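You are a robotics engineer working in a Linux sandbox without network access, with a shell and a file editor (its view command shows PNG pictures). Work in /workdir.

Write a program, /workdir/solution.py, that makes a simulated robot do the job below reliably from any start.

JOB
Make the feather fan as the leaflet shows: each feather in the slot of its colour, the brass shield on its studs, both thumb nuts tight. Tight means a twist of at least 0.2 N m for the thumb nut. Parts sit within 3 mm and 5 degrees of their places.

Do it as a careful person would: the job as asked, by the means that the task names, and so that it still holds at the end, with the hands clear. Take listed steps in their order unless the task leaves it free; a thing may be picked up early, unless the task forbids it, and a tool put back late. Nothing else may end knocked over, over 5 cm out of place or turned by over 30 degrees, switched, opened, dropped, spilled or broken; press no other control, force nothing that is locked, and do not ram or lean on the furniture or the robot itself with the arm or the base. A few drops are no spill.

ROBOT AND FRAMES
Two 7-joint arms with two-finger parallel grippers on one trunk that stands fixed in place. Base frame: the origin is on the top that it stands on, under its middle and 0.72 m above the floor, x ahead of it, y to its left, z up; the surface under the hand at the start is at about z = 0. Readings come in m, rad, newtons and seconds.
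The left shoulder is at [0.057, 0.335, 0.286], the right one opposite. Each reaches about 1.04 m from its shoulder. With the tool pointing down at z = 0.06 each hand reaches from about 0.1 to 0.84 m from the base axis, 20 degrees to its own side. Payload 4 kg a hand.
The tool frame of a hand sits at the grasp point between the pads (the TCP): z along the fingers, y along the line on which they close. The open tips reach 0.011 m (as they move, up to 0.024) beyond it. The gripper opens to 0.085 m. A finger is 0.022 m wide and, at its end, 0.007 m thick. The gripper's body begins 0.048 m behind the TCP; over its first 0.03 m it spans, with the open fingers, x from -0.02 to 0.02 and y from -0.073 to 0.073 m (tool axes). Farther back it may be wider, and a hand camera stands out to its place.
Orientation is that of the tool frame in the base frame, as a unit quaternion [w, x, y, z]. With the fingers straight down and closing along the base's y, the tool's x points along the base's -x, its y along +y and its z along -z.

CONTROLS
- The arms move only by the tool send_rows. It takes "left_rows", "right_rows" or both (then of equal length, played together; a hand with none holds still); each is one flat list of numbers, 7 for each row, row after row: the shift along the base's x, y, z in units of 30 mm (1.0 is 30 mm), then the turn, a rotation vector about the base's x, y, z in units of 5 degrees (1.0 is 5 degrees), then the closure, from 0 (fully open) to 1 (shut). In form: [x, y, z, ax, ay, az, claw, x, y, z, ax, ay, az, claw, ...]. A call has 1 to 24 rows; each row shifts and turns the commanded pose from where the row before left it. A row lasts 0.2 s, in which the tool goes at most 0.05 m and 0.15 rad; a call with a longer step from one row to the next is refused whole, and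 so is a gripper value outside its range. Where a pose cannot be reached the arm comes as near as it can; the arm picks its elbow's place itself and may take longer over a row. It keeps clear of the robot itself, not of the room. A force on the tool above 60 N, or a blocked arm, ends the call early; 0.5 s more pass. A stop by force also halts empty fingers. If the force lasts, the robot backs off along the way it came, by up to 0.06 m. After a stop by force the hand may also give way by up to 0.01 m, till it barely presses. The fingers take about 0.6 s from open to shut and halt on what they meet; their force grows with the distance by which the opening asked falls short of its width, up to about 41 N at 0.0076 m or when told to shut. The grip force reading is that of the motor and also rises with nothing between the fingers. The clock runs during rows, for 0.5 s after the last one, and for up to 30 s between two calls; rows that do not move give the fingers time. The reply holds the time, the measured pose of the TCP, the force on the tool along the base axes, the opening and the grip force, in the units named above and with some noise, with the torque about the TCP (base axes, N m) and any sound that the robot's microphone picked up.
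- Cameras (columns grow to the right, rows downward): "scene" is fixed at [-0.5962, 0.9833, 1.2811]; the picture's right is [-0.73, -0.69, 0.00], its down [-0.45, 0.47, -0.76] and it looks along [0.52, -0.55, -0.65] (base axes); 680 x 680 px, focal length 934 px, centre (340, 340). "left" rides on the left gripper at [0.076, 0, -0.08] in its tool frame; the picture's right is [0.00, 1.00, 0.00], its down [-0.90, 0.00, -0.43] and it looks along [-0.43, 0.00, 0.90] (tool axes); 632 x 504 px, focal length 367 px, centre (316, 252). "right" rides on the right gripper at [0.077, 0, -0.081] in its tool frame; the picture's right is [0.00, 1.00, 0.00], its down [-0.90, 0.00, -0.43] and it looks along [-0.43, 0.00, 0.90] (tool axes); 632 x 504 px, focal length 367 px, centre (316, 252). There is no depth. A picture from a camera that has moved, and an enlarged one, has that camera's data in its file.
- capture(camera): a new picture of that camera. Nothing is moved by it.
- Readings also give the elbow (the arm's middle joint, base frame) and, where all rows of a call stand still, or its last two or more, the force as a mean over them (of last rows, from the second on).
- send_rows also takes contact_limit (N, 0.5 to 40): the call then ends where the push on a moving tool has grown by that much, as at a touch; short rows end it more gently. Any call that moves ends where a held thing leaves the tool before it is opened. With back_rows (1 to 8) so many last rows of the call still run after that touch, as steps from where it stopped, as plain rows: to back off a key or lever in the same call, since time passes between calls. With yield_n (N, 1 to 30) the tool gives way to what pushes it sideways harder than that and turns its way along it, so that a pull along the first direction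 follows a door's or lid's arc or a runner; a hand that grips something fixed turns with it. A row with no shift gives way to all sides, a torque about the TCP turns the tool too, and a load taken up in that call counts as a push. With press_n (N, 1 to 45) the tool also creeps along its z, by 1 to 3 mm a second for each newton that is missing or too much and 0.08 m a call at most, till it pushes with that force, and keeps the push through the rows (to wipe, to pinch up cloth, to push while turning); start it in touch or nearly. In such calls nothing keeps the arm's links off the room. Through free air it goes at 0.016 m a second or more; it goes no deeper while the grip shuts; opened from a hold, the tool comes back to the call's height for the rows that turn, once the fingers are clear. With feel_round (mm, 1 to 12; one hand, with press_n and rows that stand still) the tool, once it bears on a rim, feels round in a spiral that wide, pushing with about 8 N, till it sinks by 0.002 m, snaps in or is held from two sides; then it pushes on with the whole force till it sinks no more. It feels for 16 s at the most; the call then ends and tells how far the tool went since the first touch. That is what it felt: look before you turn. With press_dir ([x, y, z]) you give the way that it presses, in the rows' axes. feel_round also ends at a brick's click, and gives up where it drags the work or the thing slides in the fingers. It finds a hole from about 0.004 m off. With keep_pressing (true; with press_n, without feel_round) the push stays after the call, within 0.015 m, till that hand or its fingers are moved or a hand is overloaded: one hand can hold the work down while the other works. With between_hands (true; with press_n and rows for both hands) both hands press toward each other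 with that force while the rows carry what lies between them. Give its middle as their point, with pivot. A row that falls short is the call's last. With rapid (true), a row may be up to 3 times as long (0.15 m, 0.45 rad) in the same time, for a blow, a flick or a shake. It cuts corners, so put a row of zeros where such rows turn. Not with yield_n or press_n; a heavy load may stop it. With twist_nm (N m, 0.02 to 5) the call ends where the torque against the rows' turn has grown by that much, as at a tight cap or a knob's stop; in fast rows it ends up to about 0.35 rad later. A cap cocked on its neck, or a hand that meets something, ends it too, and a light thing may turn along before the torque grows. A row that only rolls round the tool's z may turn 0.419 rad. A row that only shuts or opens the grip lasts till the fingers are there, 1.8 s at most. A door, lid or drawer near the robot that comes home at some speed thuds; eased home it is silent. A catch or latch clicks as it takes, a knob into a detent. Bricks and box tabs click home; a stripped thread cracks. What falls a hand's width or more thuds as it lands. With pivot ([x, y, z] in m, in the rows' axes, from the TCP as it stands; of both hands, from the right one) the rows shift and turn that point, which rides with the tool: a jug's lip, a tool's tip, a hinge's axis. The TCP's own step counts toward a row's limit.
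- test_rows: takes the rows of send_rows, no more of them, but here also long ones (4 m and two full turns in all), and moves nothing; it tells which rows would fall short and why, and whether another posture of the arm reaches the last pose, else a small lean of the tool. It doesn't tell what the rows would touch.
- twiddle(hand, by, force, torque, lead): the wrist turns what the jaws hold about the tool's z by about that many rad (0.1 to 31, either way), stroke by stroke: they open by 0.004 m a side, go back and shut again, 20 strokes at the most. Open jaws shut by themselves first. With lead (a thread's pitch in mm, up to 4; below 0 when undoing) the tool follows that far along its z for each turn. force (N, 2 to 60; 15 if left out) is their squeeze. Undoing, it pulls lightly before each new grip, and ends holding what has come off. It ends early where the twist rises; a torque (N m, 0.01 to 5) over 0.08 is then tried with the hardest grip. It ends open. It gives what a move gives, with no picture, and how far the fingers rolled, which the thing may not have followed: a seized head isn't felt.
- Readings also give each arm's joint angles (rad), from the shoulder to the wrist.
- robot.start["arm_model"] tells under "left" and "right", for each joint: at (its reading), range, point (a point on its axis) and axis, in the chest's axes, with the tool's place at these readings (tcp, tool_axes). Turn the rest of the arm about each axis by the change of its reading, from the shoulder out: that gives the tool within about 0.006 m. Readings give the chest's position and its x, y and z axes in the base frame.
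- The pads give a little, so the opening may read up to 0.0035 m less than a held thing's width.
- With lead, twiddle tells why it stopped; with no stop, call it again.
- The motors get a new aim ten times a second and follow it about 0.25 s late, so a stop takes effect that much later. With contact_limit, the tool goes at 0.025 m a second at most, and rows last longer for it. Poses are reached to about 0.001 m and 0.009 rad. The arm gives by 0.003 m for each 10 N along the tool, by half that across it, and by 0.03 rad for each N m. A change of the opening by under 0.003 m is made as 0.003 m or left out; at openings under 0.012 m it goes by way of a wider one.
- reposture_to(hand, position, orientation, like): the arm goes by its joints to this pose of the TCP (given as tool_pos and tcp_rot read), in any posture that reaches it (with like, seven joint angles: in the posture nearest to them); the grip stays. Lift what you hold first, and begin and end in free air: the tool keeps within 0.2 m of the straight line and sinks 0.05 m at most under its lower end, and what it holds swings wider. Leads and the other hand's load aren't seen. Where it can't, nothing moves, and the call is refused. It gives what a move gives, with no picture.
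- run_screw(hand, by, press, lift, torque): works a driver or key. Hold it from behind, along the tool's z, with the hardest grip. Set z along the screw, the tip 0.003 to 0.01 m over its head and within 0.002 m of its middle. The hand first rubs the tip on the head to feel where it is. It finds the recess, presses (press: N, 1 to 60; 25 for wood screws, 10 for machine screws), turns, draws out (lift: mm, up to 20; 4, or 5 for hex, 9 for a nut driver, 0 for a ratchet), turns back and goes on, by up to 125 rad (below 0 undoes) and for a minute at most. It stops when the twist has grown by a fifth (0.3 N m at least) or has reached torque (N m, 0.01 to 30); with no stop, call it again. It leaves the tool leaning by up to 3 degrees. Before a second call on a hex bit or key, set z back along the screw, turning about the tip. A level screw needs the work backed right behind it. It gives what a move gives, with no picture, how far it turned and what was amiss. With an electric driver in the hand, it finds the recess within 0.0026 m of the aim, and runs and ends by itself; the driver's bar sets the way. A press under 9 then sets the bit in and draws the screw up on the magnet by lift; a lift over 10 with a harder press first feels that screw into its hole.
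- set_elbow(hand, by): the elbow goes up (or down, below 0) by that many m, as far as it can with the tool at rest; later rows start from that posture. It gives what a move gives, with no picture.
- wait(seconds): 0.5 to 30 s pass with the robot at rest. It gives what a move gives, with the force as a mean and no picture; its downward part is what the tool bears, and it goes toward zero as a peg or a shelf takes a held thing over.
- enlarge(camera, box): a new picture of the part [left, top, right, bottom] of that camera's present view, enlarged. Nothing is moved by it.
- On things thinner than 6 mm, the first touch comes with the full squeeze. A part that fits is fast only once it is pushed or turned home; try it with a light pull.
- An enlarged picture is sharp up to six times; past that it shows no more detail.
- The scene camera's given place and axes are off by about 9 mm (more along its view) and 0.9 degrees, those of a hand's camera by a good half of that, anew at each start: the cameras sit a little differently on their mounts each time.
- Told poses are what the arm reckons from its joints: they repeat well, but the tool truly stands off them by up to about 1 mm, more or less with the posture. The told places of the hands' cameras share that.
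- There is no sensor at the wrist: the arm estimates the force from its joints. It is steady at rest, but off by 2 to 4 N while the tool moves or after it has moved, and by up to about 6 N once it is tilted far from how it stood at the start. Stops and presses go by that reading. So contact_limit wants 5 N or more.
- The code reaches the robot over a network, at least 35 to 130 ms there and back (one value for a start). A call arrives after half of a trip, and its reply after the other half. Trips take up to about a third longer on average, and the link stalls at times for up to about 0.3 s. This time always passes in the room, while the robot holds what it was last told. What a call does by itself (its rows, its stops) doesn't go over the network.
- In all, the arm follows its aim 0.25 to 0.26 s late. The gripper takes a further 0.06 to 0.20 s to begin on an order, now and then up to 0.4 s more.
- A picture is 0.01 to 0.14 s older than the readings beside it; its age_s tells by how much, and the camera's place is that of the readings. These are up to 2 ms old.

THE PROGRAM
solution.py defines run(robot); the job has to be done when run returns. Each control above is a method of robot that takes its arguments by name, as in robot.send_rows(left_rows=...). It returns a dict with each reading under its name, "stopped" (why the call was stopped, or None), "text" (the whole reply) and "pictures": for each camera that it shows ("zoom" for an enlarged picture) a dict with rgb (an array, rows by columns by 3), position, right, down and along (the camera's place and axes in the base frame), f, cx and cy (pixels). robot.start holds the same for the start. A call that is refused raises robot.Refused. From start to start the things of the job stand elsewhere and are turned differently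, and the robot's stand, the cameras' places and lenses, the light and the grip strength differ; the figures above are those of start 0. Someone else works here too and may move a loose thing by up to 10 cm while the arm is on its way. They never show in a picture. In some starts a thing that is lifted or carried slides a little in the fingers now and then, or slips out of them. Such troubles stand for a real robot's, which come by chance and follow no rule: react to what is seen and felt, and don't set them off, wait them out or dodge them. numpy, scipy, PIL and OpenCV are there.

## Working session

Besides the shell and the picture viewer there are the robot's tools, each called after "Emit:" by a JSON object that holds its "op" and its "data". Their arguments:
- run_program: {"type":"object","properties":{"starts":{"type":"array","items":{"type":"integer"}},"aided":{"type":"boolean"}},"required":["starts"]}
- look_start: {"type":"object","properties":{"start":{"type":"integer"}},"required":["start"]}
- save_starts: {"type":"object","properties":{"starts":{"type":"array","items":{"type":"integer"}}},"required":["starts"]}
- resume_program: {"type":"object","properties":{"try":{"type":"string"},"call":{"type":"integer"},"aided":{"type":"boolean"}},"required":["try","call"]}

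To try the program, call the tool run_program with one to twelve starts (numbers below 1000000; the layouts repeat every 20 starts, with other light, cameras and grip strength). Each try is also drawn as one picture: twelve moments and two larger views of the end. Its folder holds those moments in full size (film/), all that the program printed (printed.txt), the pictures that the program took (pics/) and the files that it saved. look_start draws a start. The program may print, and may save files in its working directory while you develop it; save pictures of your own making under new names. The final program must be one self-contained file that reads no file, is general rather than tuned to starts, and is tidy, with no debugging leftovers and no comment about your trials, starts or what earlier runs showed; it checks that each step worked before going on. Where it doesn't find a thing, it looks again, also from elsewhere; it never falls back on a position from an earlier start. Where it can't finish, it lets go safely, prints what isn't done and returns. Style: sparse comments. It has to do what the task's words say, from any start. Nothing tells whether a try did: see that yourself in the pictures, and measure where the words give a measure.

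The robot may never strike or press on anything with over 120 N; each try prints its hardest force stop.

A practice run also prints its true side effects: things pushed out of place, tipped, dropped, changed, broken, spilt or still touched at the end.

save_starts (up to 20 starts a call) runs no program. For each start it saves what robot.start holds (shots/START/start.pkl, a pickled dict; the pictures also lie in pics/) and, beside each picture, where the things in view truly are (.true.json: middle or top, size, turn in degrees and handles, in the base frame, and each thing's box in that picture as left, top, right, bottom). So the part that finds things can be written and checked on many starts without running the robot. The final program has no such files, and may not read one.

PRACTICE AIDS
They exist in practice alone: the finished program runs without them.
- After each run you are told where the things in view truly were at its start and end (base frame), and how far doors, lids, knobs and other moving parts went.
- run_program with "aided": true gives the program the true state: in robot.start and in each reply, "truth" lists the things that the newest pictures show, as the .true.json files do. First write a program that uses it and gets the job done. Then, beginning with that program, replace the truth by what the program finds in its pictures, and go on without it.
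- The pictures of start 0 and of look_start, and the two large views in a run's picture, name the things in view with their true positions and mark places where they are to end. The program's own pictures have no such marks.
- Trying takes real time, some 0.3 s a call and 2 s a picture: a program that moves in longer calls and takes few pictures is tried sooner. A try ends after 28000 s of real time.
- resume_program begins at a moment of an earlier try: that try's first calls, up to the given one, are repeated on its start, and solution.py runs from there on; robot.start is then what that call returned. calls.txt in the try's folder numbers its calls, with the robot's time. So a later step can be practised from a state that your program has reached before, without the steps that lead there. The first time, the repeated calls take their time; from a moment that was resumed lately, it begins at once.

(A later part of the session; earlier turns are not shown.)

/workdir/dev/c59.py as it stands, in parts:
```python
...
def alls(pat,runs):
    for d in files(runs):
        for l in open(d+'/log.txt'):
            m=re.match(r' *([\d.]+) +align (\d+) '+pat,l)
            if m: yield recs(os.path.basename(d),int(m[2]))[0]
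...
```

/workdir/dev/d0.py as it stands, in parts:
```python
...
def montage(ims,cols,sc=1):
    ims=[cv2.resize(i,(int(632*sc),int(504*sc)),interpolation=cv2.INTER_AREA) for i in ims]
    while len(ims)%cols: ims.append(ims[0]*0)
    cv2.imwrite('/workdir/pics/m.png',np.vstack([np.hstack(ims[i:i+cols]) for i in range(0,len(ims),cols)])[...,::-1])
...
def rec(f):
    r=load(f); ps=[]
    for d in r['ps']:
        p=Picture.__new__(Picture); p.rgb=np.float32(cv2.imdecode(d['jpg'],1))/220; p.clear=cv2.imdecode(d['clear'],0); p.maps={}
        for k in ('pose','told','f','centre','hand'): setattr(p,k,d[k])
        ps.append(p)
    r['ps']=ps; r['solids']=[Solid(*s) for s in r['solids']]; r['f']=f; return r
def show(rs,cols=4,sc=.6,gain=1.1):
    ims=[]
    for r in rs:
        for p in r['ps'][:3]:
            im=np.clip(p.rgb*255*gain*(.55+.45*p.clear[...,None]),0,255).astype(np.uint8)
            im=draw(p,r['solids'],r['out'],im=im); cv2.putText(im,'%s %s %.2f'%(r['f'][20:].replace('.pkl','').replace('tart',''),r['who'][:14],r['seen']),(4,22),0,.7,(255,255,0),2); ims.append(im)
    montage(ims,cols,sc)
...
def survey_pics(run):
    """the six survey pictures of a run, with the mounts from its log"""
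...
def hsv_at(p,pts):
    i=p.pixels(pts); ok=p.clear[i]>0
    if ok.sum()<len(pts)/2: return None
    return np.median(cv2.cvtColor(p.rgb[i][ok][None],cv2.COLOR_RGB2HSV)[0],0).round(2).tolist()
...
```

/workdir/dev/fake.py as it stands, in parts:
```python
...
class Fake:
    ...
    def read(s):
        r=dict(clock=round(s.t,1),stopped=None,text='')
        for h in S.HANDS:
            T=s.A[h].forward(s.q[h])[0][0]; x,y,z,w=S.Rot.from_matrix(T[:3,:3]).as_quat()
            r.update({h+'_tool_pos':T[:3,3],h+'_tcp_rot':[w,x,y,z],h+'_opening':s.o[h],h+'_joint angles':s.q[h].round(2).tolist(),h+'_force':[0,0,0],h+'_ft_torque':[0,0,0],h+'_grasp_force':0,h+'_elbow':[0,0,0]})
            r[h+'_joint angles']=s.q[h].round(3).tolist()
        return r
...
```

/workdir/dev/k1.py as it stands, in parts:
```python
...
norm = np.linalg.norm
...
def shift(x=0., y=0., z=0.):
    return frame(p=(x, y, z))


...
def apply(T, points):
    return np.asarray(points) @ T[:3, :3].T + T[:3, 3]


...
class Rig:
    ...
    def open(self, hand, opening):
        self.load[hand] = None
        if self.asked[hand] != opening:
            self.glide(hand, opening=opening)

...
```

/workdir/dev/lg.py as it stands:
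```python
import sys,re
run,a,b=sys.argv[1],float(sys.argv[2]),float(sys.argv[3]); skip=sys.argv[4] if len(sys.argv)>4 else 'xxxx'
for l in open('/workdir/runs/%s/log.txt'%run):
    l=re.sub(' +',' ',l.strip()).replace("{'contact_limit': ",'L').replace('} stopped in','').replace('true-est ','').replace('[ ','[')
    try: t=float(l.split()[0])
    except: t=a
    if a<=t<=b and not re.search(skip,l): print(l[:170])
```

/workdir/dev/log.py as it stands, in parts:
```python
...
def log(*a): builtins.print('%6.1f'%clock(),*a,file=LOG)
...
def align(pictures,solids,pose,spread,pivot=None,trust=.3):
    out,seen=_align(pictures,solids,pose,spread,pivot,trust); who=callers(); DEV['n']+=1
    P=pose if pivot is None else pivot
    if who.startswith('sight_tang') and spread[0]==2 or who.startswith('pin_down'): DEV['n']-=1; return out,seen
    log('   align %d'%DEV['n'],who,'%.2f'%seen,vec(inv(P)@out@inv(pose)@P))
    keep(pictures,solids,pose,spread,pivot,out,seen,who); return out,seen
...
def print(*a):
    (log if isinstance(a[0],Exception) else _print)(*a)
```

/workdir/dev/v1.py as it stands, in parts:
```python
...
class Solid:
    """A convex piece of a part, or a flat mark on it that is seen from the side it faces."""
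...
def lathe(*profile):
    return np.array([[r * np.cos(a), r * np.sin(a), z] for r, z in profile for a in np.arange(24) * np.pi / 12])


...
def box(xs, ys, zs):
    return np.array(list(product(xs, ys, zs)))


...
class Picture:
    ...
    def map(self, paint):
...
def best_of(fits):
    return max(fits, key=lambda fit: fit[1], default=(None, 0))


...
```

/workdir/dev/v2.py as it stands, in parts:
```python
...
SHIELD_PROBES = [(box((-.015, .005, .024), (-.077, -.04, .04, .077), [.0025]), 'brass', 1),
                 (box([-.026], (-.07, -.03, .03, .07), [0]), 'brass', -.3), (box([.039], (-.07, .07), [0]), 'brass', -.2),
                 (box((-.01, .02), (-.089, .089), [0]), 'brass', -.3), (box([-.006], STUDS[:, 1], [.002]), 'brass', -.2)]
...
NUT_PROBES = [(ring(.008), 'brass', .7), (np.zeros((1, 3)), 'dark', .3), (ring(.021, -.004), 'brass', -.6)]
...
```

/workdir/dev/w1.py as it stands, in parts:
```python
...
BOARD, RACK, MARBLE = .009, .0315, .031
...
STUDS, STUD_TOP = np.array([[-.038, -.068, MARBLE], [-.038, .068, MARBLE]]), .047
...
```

```bash
cd /workdir/dev; cat > c61.py <<'EOF'
exec(open('c59.py').read().split("if __name__")[0])
data=[]
for r in alls('sight_studs<start_nut','02[567]_*'):
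    n=int(r['solids'][0].points[:,1].mean()>0); k=int(r['f'][-8:-4]); nx=rec(r['f'][:-8]+'%04d.pkl'%(k+1))
    if not nx['who'].startswith('sight_nut'): continue
    felt=nx['pose'][:2,3]
    if '93/a0179' in r['f']: felt=(r['pose']@shift(*STUDS[n]))[:2,3]+[.003,0]
    data.append((r,n,felt))
rng=np.random.default_rng(1)
for name,top,k,hx,sp in (('top15',.015,2,.065,2),('top14.5',.0145,2,.065,2),('top14.5 x3',.0145,3,.065,2),('top14.5 sp3',.0145,2,.065,3)):
  for multi in (0,1):
    E=[];S=[]
    for r,n,felt in data:
        stud=shift(*STUDS[n]); ps=r['ps']
        look=[Solid(box((-hx,hx),(-.12,.12),(BOARD,MARBLE-.001)),'white')]+k*[Solid(lathe((.003,.002),(.003,top-.001),(.0023,top))+STUDS[n],'brass')]
        for d in ((0,0),(-3,0),(3,0),(0,3),(0,-3)):
            P=shift(*np.array(d)/1000)@r['pose']
            fit=lambda Q,s:align(ps,look,Q,(s,s,.3,0,0,.3),Q@stud)
            if multi: b,sb=best_of(fit(P@shift(x,y),sp) for x,y in ((0,0),(.003,0),(-.003,0),(0,.003),(0,-.003)))
            else: b,sb=fit(P,sp)
            E.append(((b@stud)[:2,3]-felt)*1000); S.append(sb)
    E=np.array(E); m=np.median(E,0); D=norm(E-m,axis=1)
    print(name,multi,'med',m.round(2),'p50 %.2f p90 %.2f max %.1f n>2: %d/%d'%(np.median(D),np.percentile(D,90),D.max(),(D>2).sum(),len(D)),'seen min %.2f'%min(S),'bad seen',np.array(S)[D>2].round(2)[:12],flush=True)
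EOF
time python c61.py
```

```text
top15 0 med [0.58 0.22] p50 0.96 p90 4.53 max 6.7 n>2: 65/190 seen min 0.14 bad seen [0.31 0.35 0.29 0.29 0.32 0.26 0.26 0.24 0.31 0.24 0.24 0.34]
top15 1 med [0.61 0.48] p50 0.54 p90 1.31 max 2.2 n>2: 3/190 seen min 0.35 bad seen [0.38 0.37 0.38]
top14.5 0 med [0.65 0.3 ] p50 1.21 p90 4.38 max 6.4 n>2: 67/190 seen min 0.23 bad seen [0.33 0.34 0.31 0.28 0.32 0.28 0.24 0.25 0.33 0.24 0.24 0.24]
top14.5 1 med [0.79 0.61] p50 0.62 p90 1.19 max 2.1 n>2: 6/190 seen min 0.33 bad seen [0.37 0.38 0.38 0.38 0.38 0.38]
top14.5 x3 0 med [0.55 0.25] p50 1.09 p90 4.30 max 7.7 n>2: 59/190 seen min 0.19 bad seen [0.34 0.34 0.3  0.32 0.29 0.23 0.25 0.32 0.26 0.26 0.33 0.3 ]
top14.5 x3 1 med [0.61 0.53] p50 0.60 p90 1.36 max 1.9 n>2: 0/190 seen min 0.36 bad seen []
top14.5 sp3 0 med [0.77 0.51] p50 0.75 p90 3.89 max 6.3 n>2: 39/190 seen min 0.18 bad seen [0.32 0.28 0.32 0.28 0.33 0.24 0.26 0.28 0.18 0.37 0.37 0.38]
top14.5 sp3 1 med [0.86 0.66] p50 0.70 p90 1.40 max 2.1 n>2: 9/190 seen min 0.33 bad seen [0.38 0.37 0.38 0.38 0.38 0.38 0.37 0.38 0.38]
real	1m34.345s
user	1m34.235s
sys	0m0.096s
```

```bash
cd /workdir/dev; cat > c62.py <<'EOF'
exec(open('c61.py').read().split("rng=")[0])
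STARTS=((0,0),(.003,0),(-.003,0),(0,.003),(0,-.003))
for base,top,hx,low in ((.002,.0145,.065,BOARD),(.003,.015,.065,BOARD),(.002,.015,.0655,BOARD),(.002,.015,.0645,BOARD),(.002,.016,.0645,BOARD),(.002,.016,.065,BOARD),(.0025,.016,.064,BOARD)):
    E=[];S=[]
    for r,n,felt in data:
        stud=shift(*STUDS[n]); ps=r['ps']
        look=[Solid(box((-hx,hx),(-.12,.12),(low,MARBLE-.001)),'white')]+3*[Solid(lathe((.003,base),(.003,top-.001),(.0023,top))+STUDS[n],'brass')]
        P=r['pose']
        b,sb=best_of(align(ps,look,P@shift(x,y),(2,2,.3,0,0,.3),P@shift(x,y)@stud) for x,y in STARTS)
        E.append(((b@stud)[:2,3]-felt)*1000); S.append(sb)
    E=np.array(E); m=np.median(E,0); D=norm(E,axis=1)
    print(base,top,hx,'med',m.round(2),'p50 %.2f p90 %.2f max %.1f'%(np.median(D),np.percentile(D,90),D.max()),'seen min %.2f med %.2f'%(min(S),np.median(S)),flush=True)
print('shield')
for r in alls('sight_studs<fit_shield','02[57]_*'):
    P=r['pose']; ps=r['ps']; mid=shift(*STUDS.mean(0))
    look=[Solid(box((-.065,.065),(-.12,.12),(BOARD,MARBLE-.001)),'white')]+3*[Solid(lathe((.003,.002),(.003,.014),(.0023,.015))+s,'brass') for s in STUDS]
    b,sb=best_of(align(ps,look,P@shift(x,y),(2,2,.3,0,0,.3),P@shift(x,y)@mid) for x,y in STARTS)
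    print(r['f'][23:-4],'old %.2f'%r['seen'],((r['out']@mid-P@mid)[:2,3]*1000).round(1),'new %.2f'%sb,((b@mid-P@mid)[:2,3]*1000).round(1))
EOF
time python c62.py
```

```text
0.002 0.0145 0.065 med [0.62 0.58] p50 0.89 p90 1.93 max 2.2 seen min 0.36 med 0.44
0.003 0.015 0.065 med [0.12 0.11] p50 0.61 p90 1.63 max 1.8 seen min 0.35 med 0.42
0.002 0.015 0.0655 med [0.53 0.41] p50 0.80 p90 1.40 max 2.2 seen min 0.38 med 0.44
0.002 0.015 0.0645 med [0.6  0.45] p50 0.76 p90 1.42 max 2.3 seen min 0.41 med 0.47
0.002 0.016 0.0645 med [0.37 0.24] p50 0.61 p90 1.37 max 2.2 seen min 0.38 med 0.46
0.002 0.016 0.065 med [0.38 0.25] p50 0.59 p90 1.17 max 2.1 seen min 0.36 med 0.44
0.0025 0.016 0.064 med [0.17 0.16] p50 0.49 p90 1.05 max 1.9 seen min 0.41 med 0.50
shield
67/a0187 old 0.29 [-0.7  0.5] new 0.49 [0.3 1. ]
68/a0150 old 0.28 [-0.1 -0.5] new 0.46 [ 0.8 -0.5]
69/a0150 old 0.32 [ 0.4 -0.2] new 0.50 [ 1.4 -0.2]
70/a0182 old 0.30 [ 0.3 -0.2] new 0.46 [1.3 0.3]
71/a0150 old 0.20 [-0.4 -0.2] new 0.46 [3.5 0.3]
71/a0154 old 0.20 [-0.4 -0.1] new 0.47 [3.3 0.6]
72/a0152 old 0.24 [ 0.5 -0.3] new 0.50 [ 1.7 -0.1]
100/a0150 old 0.21 [ 0.2 -0.2] new 0.50 [1.6 0.3]
101/a0191 old 0.28 [ 0.2 -0. ] new 0.46 [ 1.5 -1. ]
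102/a0152 old 0.24 [ 0.4 -0.2] new 0.49 [ 2.1 -1. ]
91/a0152 old 0.26 [-0.4  0.1] new 0.41 [0.5 0.3]
92/a0155 old 0.20 [-0.3  0.3] new 0.43 [2.6 1.4]
93/a0151 old 0.22 [ 0. -0.] new 0.49 [1.2 1.9]
94/a0153 old 0.31 [-0.5  0.5] new 0.43 [-0.5  0.7]
95/a0149 old 0.29 [-0.4  0.1] new 0.46 [ 0.6 -0.4]
96/a0167 old 0.26 [ 0.6 -0.3] new 0.36 [ 2.  -1.7]
97/a0235 old 0.24 [-0.5  0.1] new 0.41 [1.3 0.8]
98/a0184 old 0.21 [-0.3  0.2] new 0.48 [1.2 0.7]
99/a0150 old 0.30 [-0.2 -0.4] new 0.32 [ 2.  -0.2]
real	0m35.793s
user	0m35.685s
sys	0m0.084s
```

```bash
cd /workdir/dev; cat > c63.py <<'EOF'
exec(open('c61.py').read().split("rng=")[0])
STARTS=((0,0),(.003,0),(-.003,0),(0,.003),(0,-.003))
F={}
for r,n,felt in data:
    if n==0: F[os.path.dirname(r['f'])]=((felt-(r['pose']@shift(*STUDS[0]))[:2,3])*1000).round(1)
rs=[]
for r in alls('sight_studs<fit_shield','02[57]_*'):
    P=r['pose']; ps=r['ps']; mid=shift(*STUDS.mean(0))
    look=[Solid(box((-.064,.064),(-.12,.12),(BOARD,MARBLE-.001)),'white')]+3*[Solid(lathe((.003,0),(.003,.015),(.0023,.016))+s,'brass') for s in STUDS]
    b,sb=best_of(align(ps,look,P@shift(x,y),(2,2,.3,0,0,.3),P@shift(x,y)@mid) for x,y in STARTS)
    print(r['f'][23:-4],'old %.2f'%r['seen'],((r['out']@mid-P@mid)[:2,3]*1000).round(1),'new %.2f'%sb,((b@mid-P@mid)[:2,3]*1000).round(1),'felt stud',F.get(os.path.dirname(r['f'])))
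    rs.append(dict(r,out=b,solids=look,seen=sb))
show(rs[3:7],2,1.2)
EOF
python c63.py; grep -h -A22 "# fit_shield" /workdir/runs/025_start71/log.txt | cut -c1-200
```

```text
67/a0187 old 0.29 [-0.7  0.5] new 0.48 [-0.8  0.7] felt stud [-0.6 -0.3]
68/a0150 old 0.28 [-0.1 -0.5] new 0.46 [ 0.1 -0.6] felt stud [0.  0.4]
69/a0150 old 0.32 [ 0.4 -0.2] new 0.51 [ 0.5 -0.3] felt stud [0.7 0.2]
70/a0182 old 0.30 [ 0.3 -0.2] new 0.44 [ 0.4 -0. ] felt stud [ 0.4 -0. ]
71/a0150 old 0.20 [-0.4 -0.2] new 0.46 [2.4 0.3] felt stud [-0.6 -0.2]
71/a0154 old 0.20 [-0.4 -0.1] new 0.46 [2.3 0.5] felt stud [-0.6 -0.2]
72/a0152 old 0.24 [ 0.5 -0.3] new 0.50 [ 0.7 -0.3] felt stud [-3.1  1. ]
100/a0150 old 0.21 [ 0.2 -0.2] new 0.50 [0.6 0. ] felt stud [-0.1  0.1]
101/a0191 old 0.28 [ 0.2 -0. ] new 0.48 [ 0.8 -0.9] felt stud [0.4 0.1]
102/a0152 old 0.24 [ 0.4 -0.2] new 0.49 [ 1.  -0.9] felt stud [ 0.3 -0.2]
91/a0152 old 0.26 [-0.4  0.1] new 0.43 [-0.5  0.1] felt stud [0.6 0. ]
92/a0155 old 0.20 [-0.3  0.3] new 0.42 [1.5 1.5] felt stud [ 0.2 -1.1]
93/a0151 old 0.22 [ 0. -0.] new 0.44 [0.6 1.8] felt stud [ 0.2 -1.2]
94/a0153 old 0.31 [-0.5  0.5] new 0.51 [-0.2  0.7] felt stud [ 0.1 -0. ]
95/a0149 old 0.29 [-0.4  0.1] new 0.49 [-0.4 -0.3] felt stud [0.2 0.2]
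96/a0167 old 0.26 [ 0.6 -0.3] new 0.40 [ 1.3 -1.5] felt stud [-0.4 -0.6]
97/a0235 old 0.24 [-0.5  0.1] new 0.41 [0.2 0.5] felt stud [-0.7  0.8]
98/a0184 old 0.21 [-0.3  0.2] new 0.44 [0.3 0.5] felt stud [ 0.8 -0.6]
99/a0150 old 0.30 [-0.2 -0.4] new 0.43 [ 1.  -0.8] felt stud [-0.6 -0.7]
 681.3 # fit_shield call 333 real 1295
 700.4    align 146 fetch<fit_shield 0.46 [ 0.3  1.1 -1.2  0.2 -0.  -0.6]
 704.5    align 147 fetch<fit_shield 0.38 [ 0.5  0.1  0.4 -0.2  0.2  0.2]
 708.9    seized left (-32, 8) 0.0179 42.5
 711.6    fetched shield left (-30, 8) 0.0179
 711.6    route left 1 0.13 m 0.4 rad x 0.22-0.27 z<0.09 q6 1.1 0.7
 713.6    route left 2 0.11 m 0.4 rad x 0.27-0.28 z<0.10 q6 0.8 0.5
 716.5    route left 2 0.11 m 0.3 rad x 0.26-0.27 z<0.12 q6 0.5 0.5
 719.2    align 148 refit<fit_shield 0.53 [ 0.1  0.4 -0.5  0.6 -0.   0.7]
 719.2    align 149 refit<fit_shield 0.54 [ 0.   0.1 -0.   0.1 -0.1  0.1]
 719.2    align 150 sight_studs<fit_shield 0.20 [-0.4 -0.1 -0.   0.   0.   0. ]
 720.7    align 151 refit<fit_shield 0.43 [ 0.3 -0.   0.   0.2 -0.4  0.2]
 723.9    stop {'contact_limit': 7} stopped in row 3 ( F [-0.5, -3.1, -2.9] o 0.0179
 727.0    align 152 refit<fit_shield 0.55 [ 0.2  0.1  0.5 -0.2  6.7  0. ]
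 727.0    align 153 refit<fit_shield 0.55 [-0.  -0.   0.1  0.   0.2 -0. ]
 727.0    align 154 sight_studs<fit_shield 0.20 [-0.4 -0.  -0.   0.   0.   0. ]
 728.6    align 155 refit<fit_shield 0.44 [-0.3  0.  -0.1  0.  -0.2 -0.1]
 729.4    stop {'contact_limit': 6} stopped in row 9 ( F [0.2, -2.2, -4.9] o 0.0179
 732.0    stop {'feel_round': 4} stopped in row 2 (left hand): it sank and bears again, or is held from two sides; the comm F [0.0, -1.5, -1.5] o 0.0179
 740.6    felt [279.   84.5  33.8  -2.4  -1.4  -1.1]
 740.6    stop {'contact_limit': 7} stopped in row 3 ( F [0.7, 0.3, -4.1] o 0.0179
 744.7    align 156 fit_shield<persist 0.41 [ 2.6 -0.3  2.4 -0.3  0.7 -1. ]
 744.7 # start_nut call 367 real 1390
```

```bash
cd /workdir/dev; grep -h -A9 "# follow_foot" /workdir/runs/027_start93/log.txt | cut -c1-170 | head -50; echo; for r in 027_start91 026_start87 026_start88 027_start97 027_start98; do echo == $r; grep -h -A5 "# follow_foot" /workdir/runs/$r/log.txt | grep -v ODD | cut -c1-150 | tail -14; done
```

```text
1045.9 # follow_foot call 492 real 3075
1049.1    search find_foot<sight_dots green [('0.52', 330, 91, 0)]
1049.1    align 189 sight_dots<follow_foot 0.24 [-0.2 -0.  -1.2 -0.2 -0.1  0.1]
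1051.4    search find_foot<sight_dots green [('0.42', 327, 93, 5)]
1051.4    align 190 sight_dots<follow_foot 0.17 [ 0.2  0.4  1.5  0.1 -0.  -0.1]
1055.7    search find_foot<sight_dots green [('0.37', 324, 91, 2)]
1060.7    search find_foot<sight_dots green [('0.33', 330, 93, -2)]
1060.7    ODD [('marble fan foot', [0.32, 0.091, 0.045], -95.0, 0), ('brown feather', [0.371, 0.111, 0.144], -95.0, 12), ('green feather', [0.371, 0.148, 0.132], -95.0, 2
1060.7 # tighten call 504 real 3102
1064.5    align 191 sight_nut<tighten 0.04 [ 0.  -0.1 -0.8  0.   0.   0. ]
--
1067.7 # follow_foot call 508 real 3112
1070.9    search find_foot<sight_dots green [('0.52', 329, 91, -1)]
1070.9    align 194 sight_dots<follow_foot 0.24 [-0.2  0.  -1.1 -0.1 -0.   0. ]
1073.3    search find_foot<sight_dots green [('0.42', 325, 91, 6)]
1073.3    align 195 sight_dots<follow_foot 0.21 [-0.8 -0.8 -2.   0.  -0.1 -0. ]
1077.5    search find_foot<sight_dots green [('0.38', 324, 92, 2)]
1082.5    search find_foot<sight_dots green [('0.33', 330, 93, -2)]
1082.5    ODD [('marble fan foot', [0.32, 0.091, 0.045], -95.0, 0), ('brown feather', [0.371, 0.111, 0.144], -95.0, 12), ('green feather', [0.371, 0.148, 0.132], -95.0, 2
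1082.5 # tighten call 520 real 3142
1086.1    align 196 sight_nut<tighten 0.05 [ 0.  -0.1 -0.2  0.   0.   0. ]
--
1089.3 # follow_foot call 524 real 3153
1092.6    search find_foot<sight_dots green [('0.52', 330, 91, -1)]
1092.6    align 199 sight_dots<follow_foot 0.24 [-0.2  0.2 -1.  -0.1 -0.   0.1]
1094.9    search find_foot<sight_dots green [('0.42', 326, 91, 2)]
1094.9    align 200 sight_dots<follow_foot 0.20 [-0.6 -0.8 -1.   0.  -0.1  0. ]
1099.1    search find_foot<sight_dots green [('0.35', 325, 93, 1)]
1104.1    search find_foot<sight_dots green [('0.33', 330, 93, -1)]
1104.1    ODD [('marble fan foot', [0.32, 0.091, 0.045], -95.0, 0), ('brown feather', [0.371, 0.111, 0.144], -95.0, 12), ('green feather', [0.371, 0.148, 0.132], -95.0, 2
1104.1 # tighten call 536 real 3192
1107.7    align 201 sight_nut<tighten 0.05 [-0.  -0.2 -0.4  0.   0.   0. ]
--
1110.9 # follow_foot call 540 real 3202
1113.9    search find_foot<sight_dots green [('0.52', 329, 92, 0)]
1113.9    align 204 sight_dots<follow_foot 0.25 [-0.3 -0.3 -0.5 -0.3 -0.2  0.4]
1116.2    search find_foot<sight_dots green [('0.41', 328, 93, 4)]
1116.2    align 205 sight_dots<follow_foot 0.16 [ 0.   0.3  0.  -0.1  0.   0.3]
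1120.4    search find_foot<sight_dots green [('0.36', 325, 93, 1)]
1125.5    search find_foot<sight_dots green [('0.33', 329, 93, -1)]
1125.5    ODD [('marble fan foot', [0.32, 0.091, 0.045], -95.0, 0), ('brown feather', [0.371, 0.111, 0.144], -95.0, 12), ('green feather', [0.371, 0.148, 0.132], -95.0, 2
1125.5 # tighten call 552 real 3239
1129.2    align 206 sight_nut<tighten 0.04 [-0.  -0.1 -0.2  0.   0.   0. ]
--
1132.4 # follow_foot call 556 real 3251
1135.6    search find_foot<sight_dots green [('0.52', 328, 91, 0)]
1135.6    align 209 sight_dots<follow_foot 0.25 [-0.4  0.  -1.3 -0.   0.  -0.1]
1137.9    search find_foot<sight_dots green [('0.41', 326, 91, 2)]
1137.9    align 210 sight_dots<follow_foot 0.20 [-0.8 -0.4 -0.8  0.  -0.1 -0.2]
1142.1    search find_foot<sight_dots green [('0.31', 409, 117, 4)]

== 027_start91
 869.8 # follow_foot call 388 real 2334
 889.4    search find_foot<sight_dots green [('0.59', 312, 85, 3)]
 889.4    align 163 sight_dots<follow_foot 0.44 [-0.7  0.  -4.  -0.2  0.1  0.6]
 889.4 # start_nut call 395 real 2366
 917.5    search find_nuts<seek brass [('0.81', 215, 271, 23), ('0.81', 215, 341, 23), ('0.46', 270, 156, 39), ('0.45', 268, 19, 39)]
--
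1185.4 # follow_foot call 511 real 3165
1189.8    search find_foot<sight_dots green [('0.60', 311, 85, -1)]
1189.8    align 192 sight_dots<follow_foot 0.45 [-0.4  0.7 -0.6  0.1  0.1 -0.2]
1189.8 # start_nut call 517 real 3179
1211.8    REFUSED reposture_to it found no way there; nothing moved [0.55, -0.58, 0.11, 2.36, 0.06, 1.36, 2.67] [-1.3, 0.62, -1.66, 2.0, 0.44, 1.6, 2.
== 026_start87
 466.7 # fit_shield call 190 real 524
 491.0    search find_shield<seek brass [('0.62', 275, 34, 48), ('0.54', 272, 31, 47)]
--
 491.0 # follow_foot call 199 real 552
 513.3    search find_foot<sight_dots green [('0.55', 310, 85, -1)]
 513.3    align 41 sight_dots<follow_foot 0.50 [-0.2  0.2  0.7 -0.1 -0.1 -0.1]
 513.3 # fit_shield call 207 real 577
 537.8    search find_shield<seek brass [('0.61', 272, 34, 51), ('0.52', 308, 32, 25)]
--
 537.8 # follow_foot call 216 real 618
 561.0    search find_foot<sight_dots green [('0.54', 311, 85, -3)]
 561.0    align 44 sight_dots<follow_foot 0.49 [-0.6  0.4  1.4 -0.1 -0.2  0.1]
 561.0 # fit_shield call 224 real 645
 585.5    search find_shield<seek brass [('0.60', 274, 34, 49), ('0.53', 268, 32, 51)]
== 026_start88
1146.0 # start_nut call 390 real 1519
1173.6    search find_nuts<seek brass [('0.53', 220, 158, 21), ('0.50', 272, 15, 49), ('0.48', 277, 2, 21), ('0.47', 271, 155, 28)]
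--
1252.8 # follow_foot call 417 real 1640
1274.3    search find_foot<sight_dots green [('0.66', 310, 85, -3)]
1274.3    align 135 sight_dots<follow_foot 0.61 [-0.4 -0.1  1.5  0.  -0.2 -0.1]
1274.3 # start_nut call 424 real 1665
1302.0    search find_nuts<seek brass [('0.54', 220, 157, 20), ('0.47', 268, 158, 38), ('0.45', 295, 157, 41), ('0.44', 215, 162, 38)]
--
1389.9 # follow_foot call 451 real 1803
1410.0    search find_foot<sight_dots green [('0.64', 310, 85, -3)]
1410.0    align 148 sight_dots<follow_foot 0.59 [-0.6  0.2  1.9  0.1 -0.2 -0.3]
1410.0 # start_nut call 458 real 1826
1437.7    search find_nuts<seek brass [('0.54', 220, 157, 18), ('0.51', 273, 15, 48), ('0.50', 277, 2, 22), ('0.47', 270, 154, 28)]
== 027_start97
 556.3 # recover call 179 real 1311
--
 648.6 # follow_foot call 210 real 1503
 659.7    search find_foot<sight_dots green [('0.93', 310, 85, 0)]
 659.7    align 87 sight_dots<follow_foot 0.57 [-0.2 -0.1  0.2 -0.1 -0.1 -0.2]
 659.7 # fill call 216 real 1525
 659.7 # recover call 216 real 1525
--
1101.1 # follow_foot call 427 real 2682
1114.5    search find_foot<sight_dots green [('0.51', 333, 89, 0)]
1114.5    align 190 sight_dots<follow_foot 0.22 [-0.4  0.1 -3.   0.  -0.1 -0.1]
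1117.4    search find_foot<sight_dots green [('0.55', 325, 91, 0)]
1117.4    align 191 sight_dots<follow_foot 0.54 [-0.7 -0.2 -0.4 -0.  -0.1  0.2]
1117.4 # follow_board call 434 real 2707
== 027_start98
 606.1 # follow_foot call 295 real 1710
 624.1    search find_foot<sight_dots green [('0.60', 311, 86, 0)]
 624.1    align 134 sight_dots<follow_foot 0.49 [-0.2  0.1  0.5  0.1 -0.2  0.2]
 624.1 # fill call 304 real 1754
 624.1 # recover call 304 real 1754
```

```bash
cd /workdir/dev; python lg.py 027_start97 1060 1120 'search|route' | cut -c1-190; for d in /workdir/runs/02[57]_*; do grep -A3 "sight_nut<start_nut" $d/log.txt | grep -E "nut gap" | awk '{printf "%s ",$4}'; done; echo; python - <<'EOF'
import glob,re,numpy as np
b=[]
for f in sorted(glob.glob('/workdir/runs/02[57]_*/log.txt')):
    s=[float(m[1]) for m in re.finditer(r'sight_nut<\w+ ([\d.]+)',open(f).read())]
    if '93' not in f: b+=[max(s[i:i+3]) for i in range(0,len(s),3)]
print(np.percentile(b,[0,1,5,25,50,100]),len(b))
EOF
```

```text
1076.4 align 185 sight_tang<insert 0.38 [-0.3 0.4 -0.4 0.2 0.5 -0.2]
1076.4 align 186 sight_tang<insert 0.38 [0.1 0. -0.1 0. 0.1 0. ]
1078.8 align 187 sight_tang<insert 0.33 [-0.3 0.1 -0.3 0.1 -0.3 0.1]
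1078.8 align 188 sight_tang<insert 0.33 [0.1 -0. -0.2 0.1 0.6 0.1]
1078.8 align 189 sight_socket<insert 0.37 [-0. 0.5 0.3 0. 0. -0. ]
1078.8 held [0.2 0.3 -1.4] yaw -90.0 tilt 1 o 0.0115
1080.4 stop L10 row 9 ( F [-0.5, 5.6, 2.6] o 0.0029
1082.8 MISHAP insert the yellow feather slipped in the left hand [0.0029, 0.0208]
1084.8 the yellow feather slipped in the left hand
1084.8 # let_go call 423 real 2619
1084.8 # set_down call 423 real 2619
1084.8 stop L8 row 3 ( F [-3.3, 1.3, -13.0] o 0.0029
1086.1 stop {} stopped (left hand): the held thing left the tool; the commanded pose is now the measured F [0.8, 0.6, 0.8] o 0.0
1097.0 MISHAP go the yellow feather slipped in the left hand [0.0, 0.0208]
1097.0 the yellow feather slipped in the left hand
1097.0 # let_go call 425 real 2673
1101.1 # follow_foot call 427 real 2682
1114.5 align 190 sight_dots<follow_foot 0.22 [-0.4 0.1 -3. 0. -0.1 -0.1]
1117.4 align 191 sight_dots<follow_foot 0.54 [-0.7 -0.2 -0.4 -0. -0.1 0.2]
1117.4 # follow_board call 434 real 2707
7.8 5.5 6.3 5.7 7.0 4.3 6.7 5.9 7.1 5.4 8.4 6.4 6.6 5.2 6.7 5.9 6.8 5.9 6.1 6.1 6.9 5.8 7.4 0.2 4.9 4.3 6.4 5.6 7.0 6.1 7.3 6.0 6.2 5.5 6.7 5.9 
[0.25   0.2709 0.2845 0.31   0.32   0.4   ] 210
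```

```bash
cd /workdir/dev; for d in /workdir/runs/02[57]_*; do echo $(basename $d) $(grep -E "find_shield<seek|find_nuts<seek|pin_down|find_shield<|find_nuts<" $d/log.txt | head -7 | sed -E 's/ +/ /g; s/^ [0-9.]+ //; s/align [0-9]+ //; s/<seek//; s/search find_//; s/find_//' | cut -c1-75); done | cut -c1-420
```

```text
025_start67 shield brass [('0.90', 208, -291, 19), ('0.71', 221, -290, 17)] shield 0.57 [ 208.7 -291.4 18.7 0.1 0.2 -0.2] shield 0.37 [ 221. -291.3 18.7 -0.5 0.2 179.8] nuts brass [('0.89', 214, 270, 24), ('0.89', 214, 340, 24), ('0.63', 203, - nuts 0.49 [0.4 0.1 0.4 0. 0. 0. ] nuts 0.46 [ 0.5 -0. -0.3 0. 0. 0. ] nuts 0.23 [-0.8 -0. 0.1 0. 0. 0. ]
025_start68 shield brass [('0.66', 209, -291, 20), ('0.56', 220, -292, 8)] shield 0.49 [ 208.8 -290.6 18.3 -0.1 1.8 0.1] shield 0.32 [ 221.1 -290.5 18.1 -5.3 -0.4 -179.8] nuts brass [('0.58', 215, 270, 22), ('0.56', 215, 340, 22), ('0.50', 533, - nuts 0.38 [0.2 0.4 0.2 0. 0. 0. ] nuts 0.37 [0.4 0.1 0.4 0. 0. 0. ] nuts 0.10 [-0.2 0.3 -0.2 0. 0. 0. ]
025_start69 shield brass [('0.91', 208, -289, 20), ('0.72', 221, -291, 19)] shield 0.60 [ 208.3 -289.7 19.4 0.4 0.4 -0.1] shield 0.37 [ 220.5 -289.8 19.3 1. -0.9 179.9] nuts brass [('0.90', 215, 340, 23), ('0.90', 214, 269, 23), ('0.63', 202, - nuts 0.48 [ 0.1 -0.2 -0.2 0. 0. 0. ] nuts 0.49 [0.3 0.1 0.3 0. 0. 0. ] nuts 0.23 [-1. -0.6 0.2 0. 0. 0. ]
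025_start70 shield brass [('0.86', 209, -291, 18), ('0.68', 220, -291, 15)] shield 0.59 [ 209.3 -290.4 19.4 0. 0.4 0. ] shield 0.36 [ 221.6 -290.4 19.3 0.1 -0.1 -179.9] nuts brass [('0.87', 215, 270, 23), ('0.87', 215, 340, 23), ('0.60', 203, - nuts 0.50 [0.5 0.2 0.6 0. 0. 0. ] nuts 0.47 [0.1 0. 0.3 0. 0. 0. ] nuts 0.22 [-0.6 -0.1 0. 0. 0. 0. ]
025_start71 shield brass [('0.94', 208, -290, 19), ('0.73', 199, -292, 16)] shield 0.51 [ 208.5 -290.7 19.1 -0.1 0.1 0.1] shield 0.52 [ 208.5 -290.8 19. -0.1 0. 0.2] nuts brass [('0.83', 215, 340, 23), ('0.81', 214, 270, 23), ('0.65', 202, - nuts 0.40 [ 1.1 -0. -1.1 0. 0. 0. ] nuts 0.39 [ 1. 0.2 -0.9 0. 0. 0. ] nuts 0.21 [-0.7 -1. 0.7 0. 0. 0. ]
025_start72 shield brass [('0.94', 208, -289, 21), ('0.73', 199, -290, 17)] shield 0.57 [ 207.8 -289.6 19.8 -0.1 0.4 0.2] shield 0.57 [ 207.9 -289.6 19.6 -0.2 0.3 0.2] nuts brass [('0.89', 214, 271, 23), ('0.87', 214, 341, 23), ('0.62', 201, - nuts 0.48 [ 0.1 -0.1 0.1 0. 0. 0. ] nuts 0.47 [-0.1 -0.2 0.6 0. 0. 0. ] nuts 0.22 [-0.2 -0.9 0.4 0. 0. 0. ]
025_start73 shield brass [('0.94', 209, -289, 18), ('0.71', 222, -288, 16)] shield 0.61 [ 209.3 -289.2 17.6 0.1 2.4 0. ] shield 0.39 [ 221.6 -289.2 17.7 -1.4 0.2 -180. ] nuts brass [('0.92', 215, 270, 23), ('0.90', 214, 340, 23), ('0.67', 203, - nuts 0.43 [-0.3 0. -0.6 0. 0. 0. ] nuts 0.41 [ 0.1 -0. 0.7 0. 0. 0. ] nuts 0.24 [-1. -0.6 1.2 0. 0. 0. ]
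025_start74 shield brass [('0.81', 207, -289, 18), ('0.73', 250, -231, 25)] shield 0.52 [ 207.6 -289.3 19.9 0. 0.2 0. ] shield 0.17 [ 249.1 -228.7 26.3 15.3 -5.2 -91.2] nuts brass [('0.81', 215, 340, 23), ('0.80', 215, 271, 22), ('0.55', 297, - nuts 0.45 [ 0.6 0.4 -0.7 0. 0. 0. ] nuts 0.45 [0.3 0.1 0.3 0. 0. 0. ] nuts 0.14 [ 1.7 0.2 -0.9 0. 0. 0. ]
025_start75 shield brass [('0.96', 208, -291, 19), ('0.72', 220, -293, 20)] shield 0.59 [ 208.7 -291.5 19.7 0.1 -0.1 0.2] shield 0.37 [ 221.1 -291.2 19.7 0.2 0. -179.9] nuts brass [('0.95', 214, 340, 24), ('0.95', 214, 269, 24), ('0.63', 202, - nuts 0.48 [-0.2 -0.2 -0. 0. 0. 0. ] nuts 0.50 [ 0.5 0.1 -0.1 0. 0. 0. ] nuts 0.22 [-0.2 -0.2 -0.4 0. 0. 0. ]
025_start76 shield brass [('0.91', 208, -289, 19), ('0.72', 199, -289, 17)] shield 0.56 [ 208.4 -289.4 19.5 -0.5 0.9 -0.1] shield 0.56 [ 208.4 -289.4 19.5 -0.5 0.9 -0.1] nuts brass [('0.90', 215, 271, 22), ('0.90', 215, 341, 23), ('0.58', 202, - nuts 0.46 [0.3 0.3 0.5 0. 0. 0. ] nuts 0.44 [-0. 0.2 0.8 0. 0. 0. ] nuts 0.20 [-0.8 -1. 0.4 0. 0. 0. ]
025_start77 shield brass [('0.93', 207, -289, 21), ('0.71', 220, -289, 16)] shield 0.59 [ 207.6 -289.7 19.3 0. 0.6 -0.1] shield 0.38 [ 219.9 -289.7 19.3 0.5 -0.1 179.9] nuts brass [('0.83', 216, 270, 21), ('0.81', 216, 341, 22), ('0.64', 201, - nuts 0.37 [0.3 0. 0. 0. 0. 0. ] nuts 0.38 [-0.5 -0.4 -0.3 0. 0. 0. ] nuts 0.22 [-0.5 -0.9 0.7 0. 0. 0. ]
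025_start78 shield brass [('0.76', 210, -288, 16), ('0.72', 252, -230, 19)] shield 0.55 [ 209.6 -288.7 18.2 0.1 -0.5 -0. ] shield 0.17 [ 251.6 -228.4 26.2 16.2 -4.6 -91.2] nuts brass [('0.83', 215, 269, 22), ('0.76', 215, 339, 21), ('0.58', 298, - nuts 0.35 [ 0.3 -0.5 -1.2 0. 0. 0. ] nuts 0.34 [ 0.1 -0.1 -0.9 0. 0. 0. ] nuts 0.17 [ 2.1 0.1 -1. 0. 0. 0. ]
027_start100 shield brass [('0.91', 208, -290, 18), ('0.71', 219, -292, 18)] shield 0.57 [ 208.1 -290.9 18.2 -0.2 0.6 -0.1] shield 0.36 [ 220.4 -290.8 18. 1. 0.3 179.9] nuts brass [('0.92', 214, 270, 23), ('0.91', 214, 340, 23), ('0.60', 202, - nuts 0.45 [ 0.1 -0.2 0.5 0. 0. 0. ] nuts 0.44 [ 0.3 -0.1 -0.1 0. 0. 0. ] nuts 0.21 [-0.4 -0.1 -0.7 0. 0. 0. ]
027_start101 shield brass [('0.93', 209, -289, 20), ('0.72', 201, -290, 16)] shield 0.58 [ 209.2 -290.1 18.5 0.6 -0.1 0.2] shield 0.57 [ 209.2 -290.2 18.6 0.7 -0.1 0.3] nuts brass [('0.88', 216, 270, 22), ('0.87', 216, 340, 23), ('0.63', 203, - nuts 0.42 [-0.5 -0.1 -0.4 0. 0. 0. ] nuts 0.42 [-0.3 0. -0.7 0. 0. 0. ] nuts 0.22 [-0.4 -0.2 -0.8 0. 0. 0. ]
027_start102 shield brass [('0.94', 208, -290, 19), ('0.72', 200, -290, 17)] shield 0.49 [ 209. -290.5 18.3 0.1 0.7 -0.3] shield 0.49 [ 208.8 -290.4 18. -0.2 0.8 -0.1] nuts brass [('0.89', 215, 340, 20), ('0.88', 215, 269, 21), ('0.62', 202, - nuts 0.42 [ 0.5 -0.2 0.4 0. 0. 0. ] nuts 0.44 [ 0.6 -0.3 0.2 0. 0. 0. ] nuts 0.20 [-0.3 -0.6 -0.2 0. 0. 0. ]
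027_start91 shield brass [('0.68', 252, -350, 22), ('0.67', 136, 349, 17)] shield 0.17 [ 253.9 -351.5 18.8 -8.5 2.3 90.3] shield 0.07 [136.7 347.5 9.4 -1. -3.7 -90. ] nuts brass [('0.62', 217, 270, 13), ('0.61', 217, 342, 14), ('0.55', 375, 3 nuts 0.26 [-0.7 0.5 0.6 0. 0. 0. ] nuts 0.25 [-0.5 0.6 0.6 0. 0. 0. ] nuts 0.13 [1.7 0.2 0.3 0. 0. 0. ]
027_start92 shield brass [('0.87', 208, -291, 16), ('0.68', 199, -291, 13)] shield 0.47 [ 207.2 -290.2 19.5 1.3 1.8 0.6] shield 0.47 [ 207.2 -290.2 19.5 1.3 1.9 0.5] nuts brass [('0.84', 214, 340, 22), ('0.83', 214, 270, 22), ('0.63', 202, - nuts 0.46 [-0. -0.3 0.2 0. 0. 0. ] nuts 0.47 [ 0.4 -0.3 0.6 0. 0. 0. ] nuts 0.21 [-0.1 0.1 -0.7 0. 0. 0. ]
027_start93 shield brass [('0.91', 208, -289, 19), ('0.73', 198, -291, 16)] shield 0.43 [ 207. -290.2 19.9 1.7 2.1 0.8] shield 0.43 [ 207. -290.1 19.9 1.6 2.1 0.8] nuts brass [('0.86', 214, 271, 24), ('0.86', 214, 341, 23), ('0.61', 201, - nuts 0.47 [ 0.1 -0.1 0.4 0. 0. 0. ] nuts 0.45 [ 0.1 -0. 0.2 0. 0. 0. ] nuts 0.23 [-0.5 0.5 0.5 0. 0. 0. ]
027_start94 shield brass [('0.76', 210, -290, 13), ('0.74', 137, 351, 17)] shield 0.42 [ 210.8 -291.2 14.7 0.6 -0.8 0.5] shield 0.09 [137.4 340.1 17.9 -24.2 -15. -81.8] nuts brass [('0.85', 215, 270, 22), ('0.81', 216, 340, 23), ('0.60', 298, 3 nuts 0.49 [0.8 0.1 0.4 0. 0. 0. ] nuts 0.46 [-0.4 -0.2 -0.3 0. 0. 0. ] nuts 0.15 [ 1.5 -0.5 0.1 0. 0. 0. ]
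027_start95 shield brass [('0.92', 210, -291, 19), ('0.71', 220, -291, 17)] shield 0.60 [ 209.9 -290.6 17.9 0.2 2.5 -0. ] shield 0.38 [ 222.3 -290.6 17.9 2.5 -0.2 180. ] nuts brass [('0.90', 215, 270, 22), ('0.90', 215, 340, 22), ('0.62', 204, - nuts 0.50 [ 0.5 -0. 0.1 0. 0. 0. ] nuts 0.48 [ 0.2 -0.1 0.3 0. 0. 0. ] nuts 0.22 [-0.9 0.3 0.4 0. 0. 0. ]
027_start96 shield brass [('0.94', 209, -290, 19), ('0.71', 202, -291, 16)] shield 0.52 [ 209.6 -289.9 18.6 0.9 1.7 0.2] shield 0.52 [ 209.6 -289.8 18.6 0.8 1.6 0.2] nuts brass [('0.87', 216, 340, 21), ('0.87', 217, 270, 20), ('0.61', 203, - nuts 0.41 [-0.3 0.3 0.1 0. 0. 0. ] nuts 0.42 [-0.2 0.2 -0.2 0. 0. 0. ] nuts 0.21 [-1.2 -0.4 0.6 0. 0. 0. ]
027_start97 shield brass [('0.88', 209, -290, 18), ('0.72', 190, -288, 12)] shield 0.50 [ 208.1 -289.4 20.2 -0.6 2.3 -0.4] shield 0.26 [ 198.5 -289.2 20.3 -0.6 0.3 -2.1] nuts brass [('0.86', 215, 341, 23), ('0.85', 215, 270, 23), ('0.60', 203, - nuts 0.45 [0.1 0.1 0.2 0. 0. 0. ] nuts 0.46 [0. 0.1 0.7 0. 0. 0. ] nuts 0.21 [-0.5 0. 0.7 0. 0. 0. ]
027_start98 shield brass [('0.93', 210, -289, 18), ('0.72', 201, -289, 15)] shield 0.57 [ 209.9 -289.2 18. 0.7 1.9 -0.3] shield 0.57 [ 209.8 -289.2 18. 0.7 1.9 -0.2] nuts brass [('0.85', 215, 271, 24), ('0.84', 216, 341, 22), ('0.63', 203, - nuts 0.42 [ 0.3 -0.2 -0.5 0. 0. 0. ] nuts 0.41 [-0.2 0.1 0.2 0. 0. 0. ] nuts 0.23 [-0.6 -1. -0.3 0. 0. 0. ]
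027_start99 shield brass [('0.77', 209, -290, 14), ('0.63', 137, 352, 11)] shield 0.45 [ 210. -289.6 14.7 0.1 -0.6 0.5] shield 0.09 [135.8 348.6 10.3 9.3 23.9 -93.2] nuts brass [('0.81', 214, 270, 22), ('0.71', 216, 341, 23), ('0.59', 203, - nuts 0.40 [ 1.4 0.4 -0.1 0. 0. 0. ] nuts 0.37 [ 0. -0.6 -1.4 0. 0. 0. ] nuts 0.19 [ 0.4 -0.8 -1.5 0. 0. 0. ]
```

```bash
cd /workdir/dev; cat > c64.py <<'EOF'
exec(open('d0.py').read())
ims=[]
for run in ('027_start91','027_start94','025_start68'):
    ps=survey_pics(run)
    for p in (ps[0],ps[3]):
        ims.append(np.clip(p.rgb*255,0,255).astype(np.uint8)); ims.append(np.repeat(np.uint8(255*p.map('brass'))[...,None],3,2))
    for p in ps[:3]: print(run,'shield',hsv_at(p,apply(shift(.209,-.29,.019),SHIELD_PROBES[0][0])))
    for p in ps[3:]: print(run,'nut',hsv_at(p,apply(shift(.215,.27,.022),NUT_PROBES[0][0])),'board',hsv_at(p,apply(shift(.215,.27,.022),NUT_PROBES[2][0])))
montage(ims,4,.7)
EOF
python c64.py
```

```text
027_start91 shield [48.77000045776367, 0.46000000834465027, 0.8199999928474426]
027_start91 shield [47.4900016784668, 0.44999998807907104, 0.8600000143051147]
027_start91 shield [41.79999923706055, 0.6100000143051147, 0.5299999713897705]
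027_start91 nut [215.3000030517578, 0.14000000059604645, 0.9900000095367432] board [51.529998779296875, 0.019999999552965164, 0.4699999988079071]
027_start91 nut [42.619998931884766, 0.5899999737739563, 0.6499999761581421] board [133.64999389648438, 0.009999999776482582, 0.4699999988079071]
027_start91 nut [41.77000045776367, 0.6100000143051147, 0.5699999928474426] board [107.36000061035156, 0.009999999776482582, 0.46000000834465027]
027_start94 shield [45.68000030517578, 0.49000000953674316, 0.75]
027_start94 shield [70.43000030517578, 0.25999999046325684, 0.8600000143051147]
027_start94 shield [42.18000030517578, 0.6000000238418579, 0.5699999928474426]
027_start94 nut [26.950000762939453, 0.12999999523162842, 1.0399999618530273] board [194.61000061035156, 0.019999999552965164, 0.5]
027_start94 nut [42.310001373291016, 0.5899999737739563, 0.8999999761581421] board [214.8699951171875, 0.019999999552965164, 0.5299999713897705]
027_start94 nut [40.529998779296875, 0.6200000047683716, 0.5299999713897705] board [224.0399932861328, 0.009999999776482582, 0.47999998927116394]
025_start68 shield [48.90999984741211, 0.46000000834465027, 0.8299999833106995]
025_start68 shield [60.43000030517578, 0.33000001311302185, 0.7900000214576721]
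025_start68 shield [41.95000076293945, 0.6200000047683716, 0.4699999988079071]
025_start68 nut [200.3699951171875, 0.15000000596046448, 0.8799999952316284] board [31.670000076293945, 0.009999999776482582, 0.4099999964237213]
025_start68 nut [42.970001220703125, 0.5799999833106995, 0.6899999976158142] board [275.0, 0.009999999776482582, 0.4300000071525574]
025_start68 nut [40.619998931884766, 0.6200000047683716, 0.5299999713897705] board [262.75, 0.009999999776482582, 0.4699999988079071]
```

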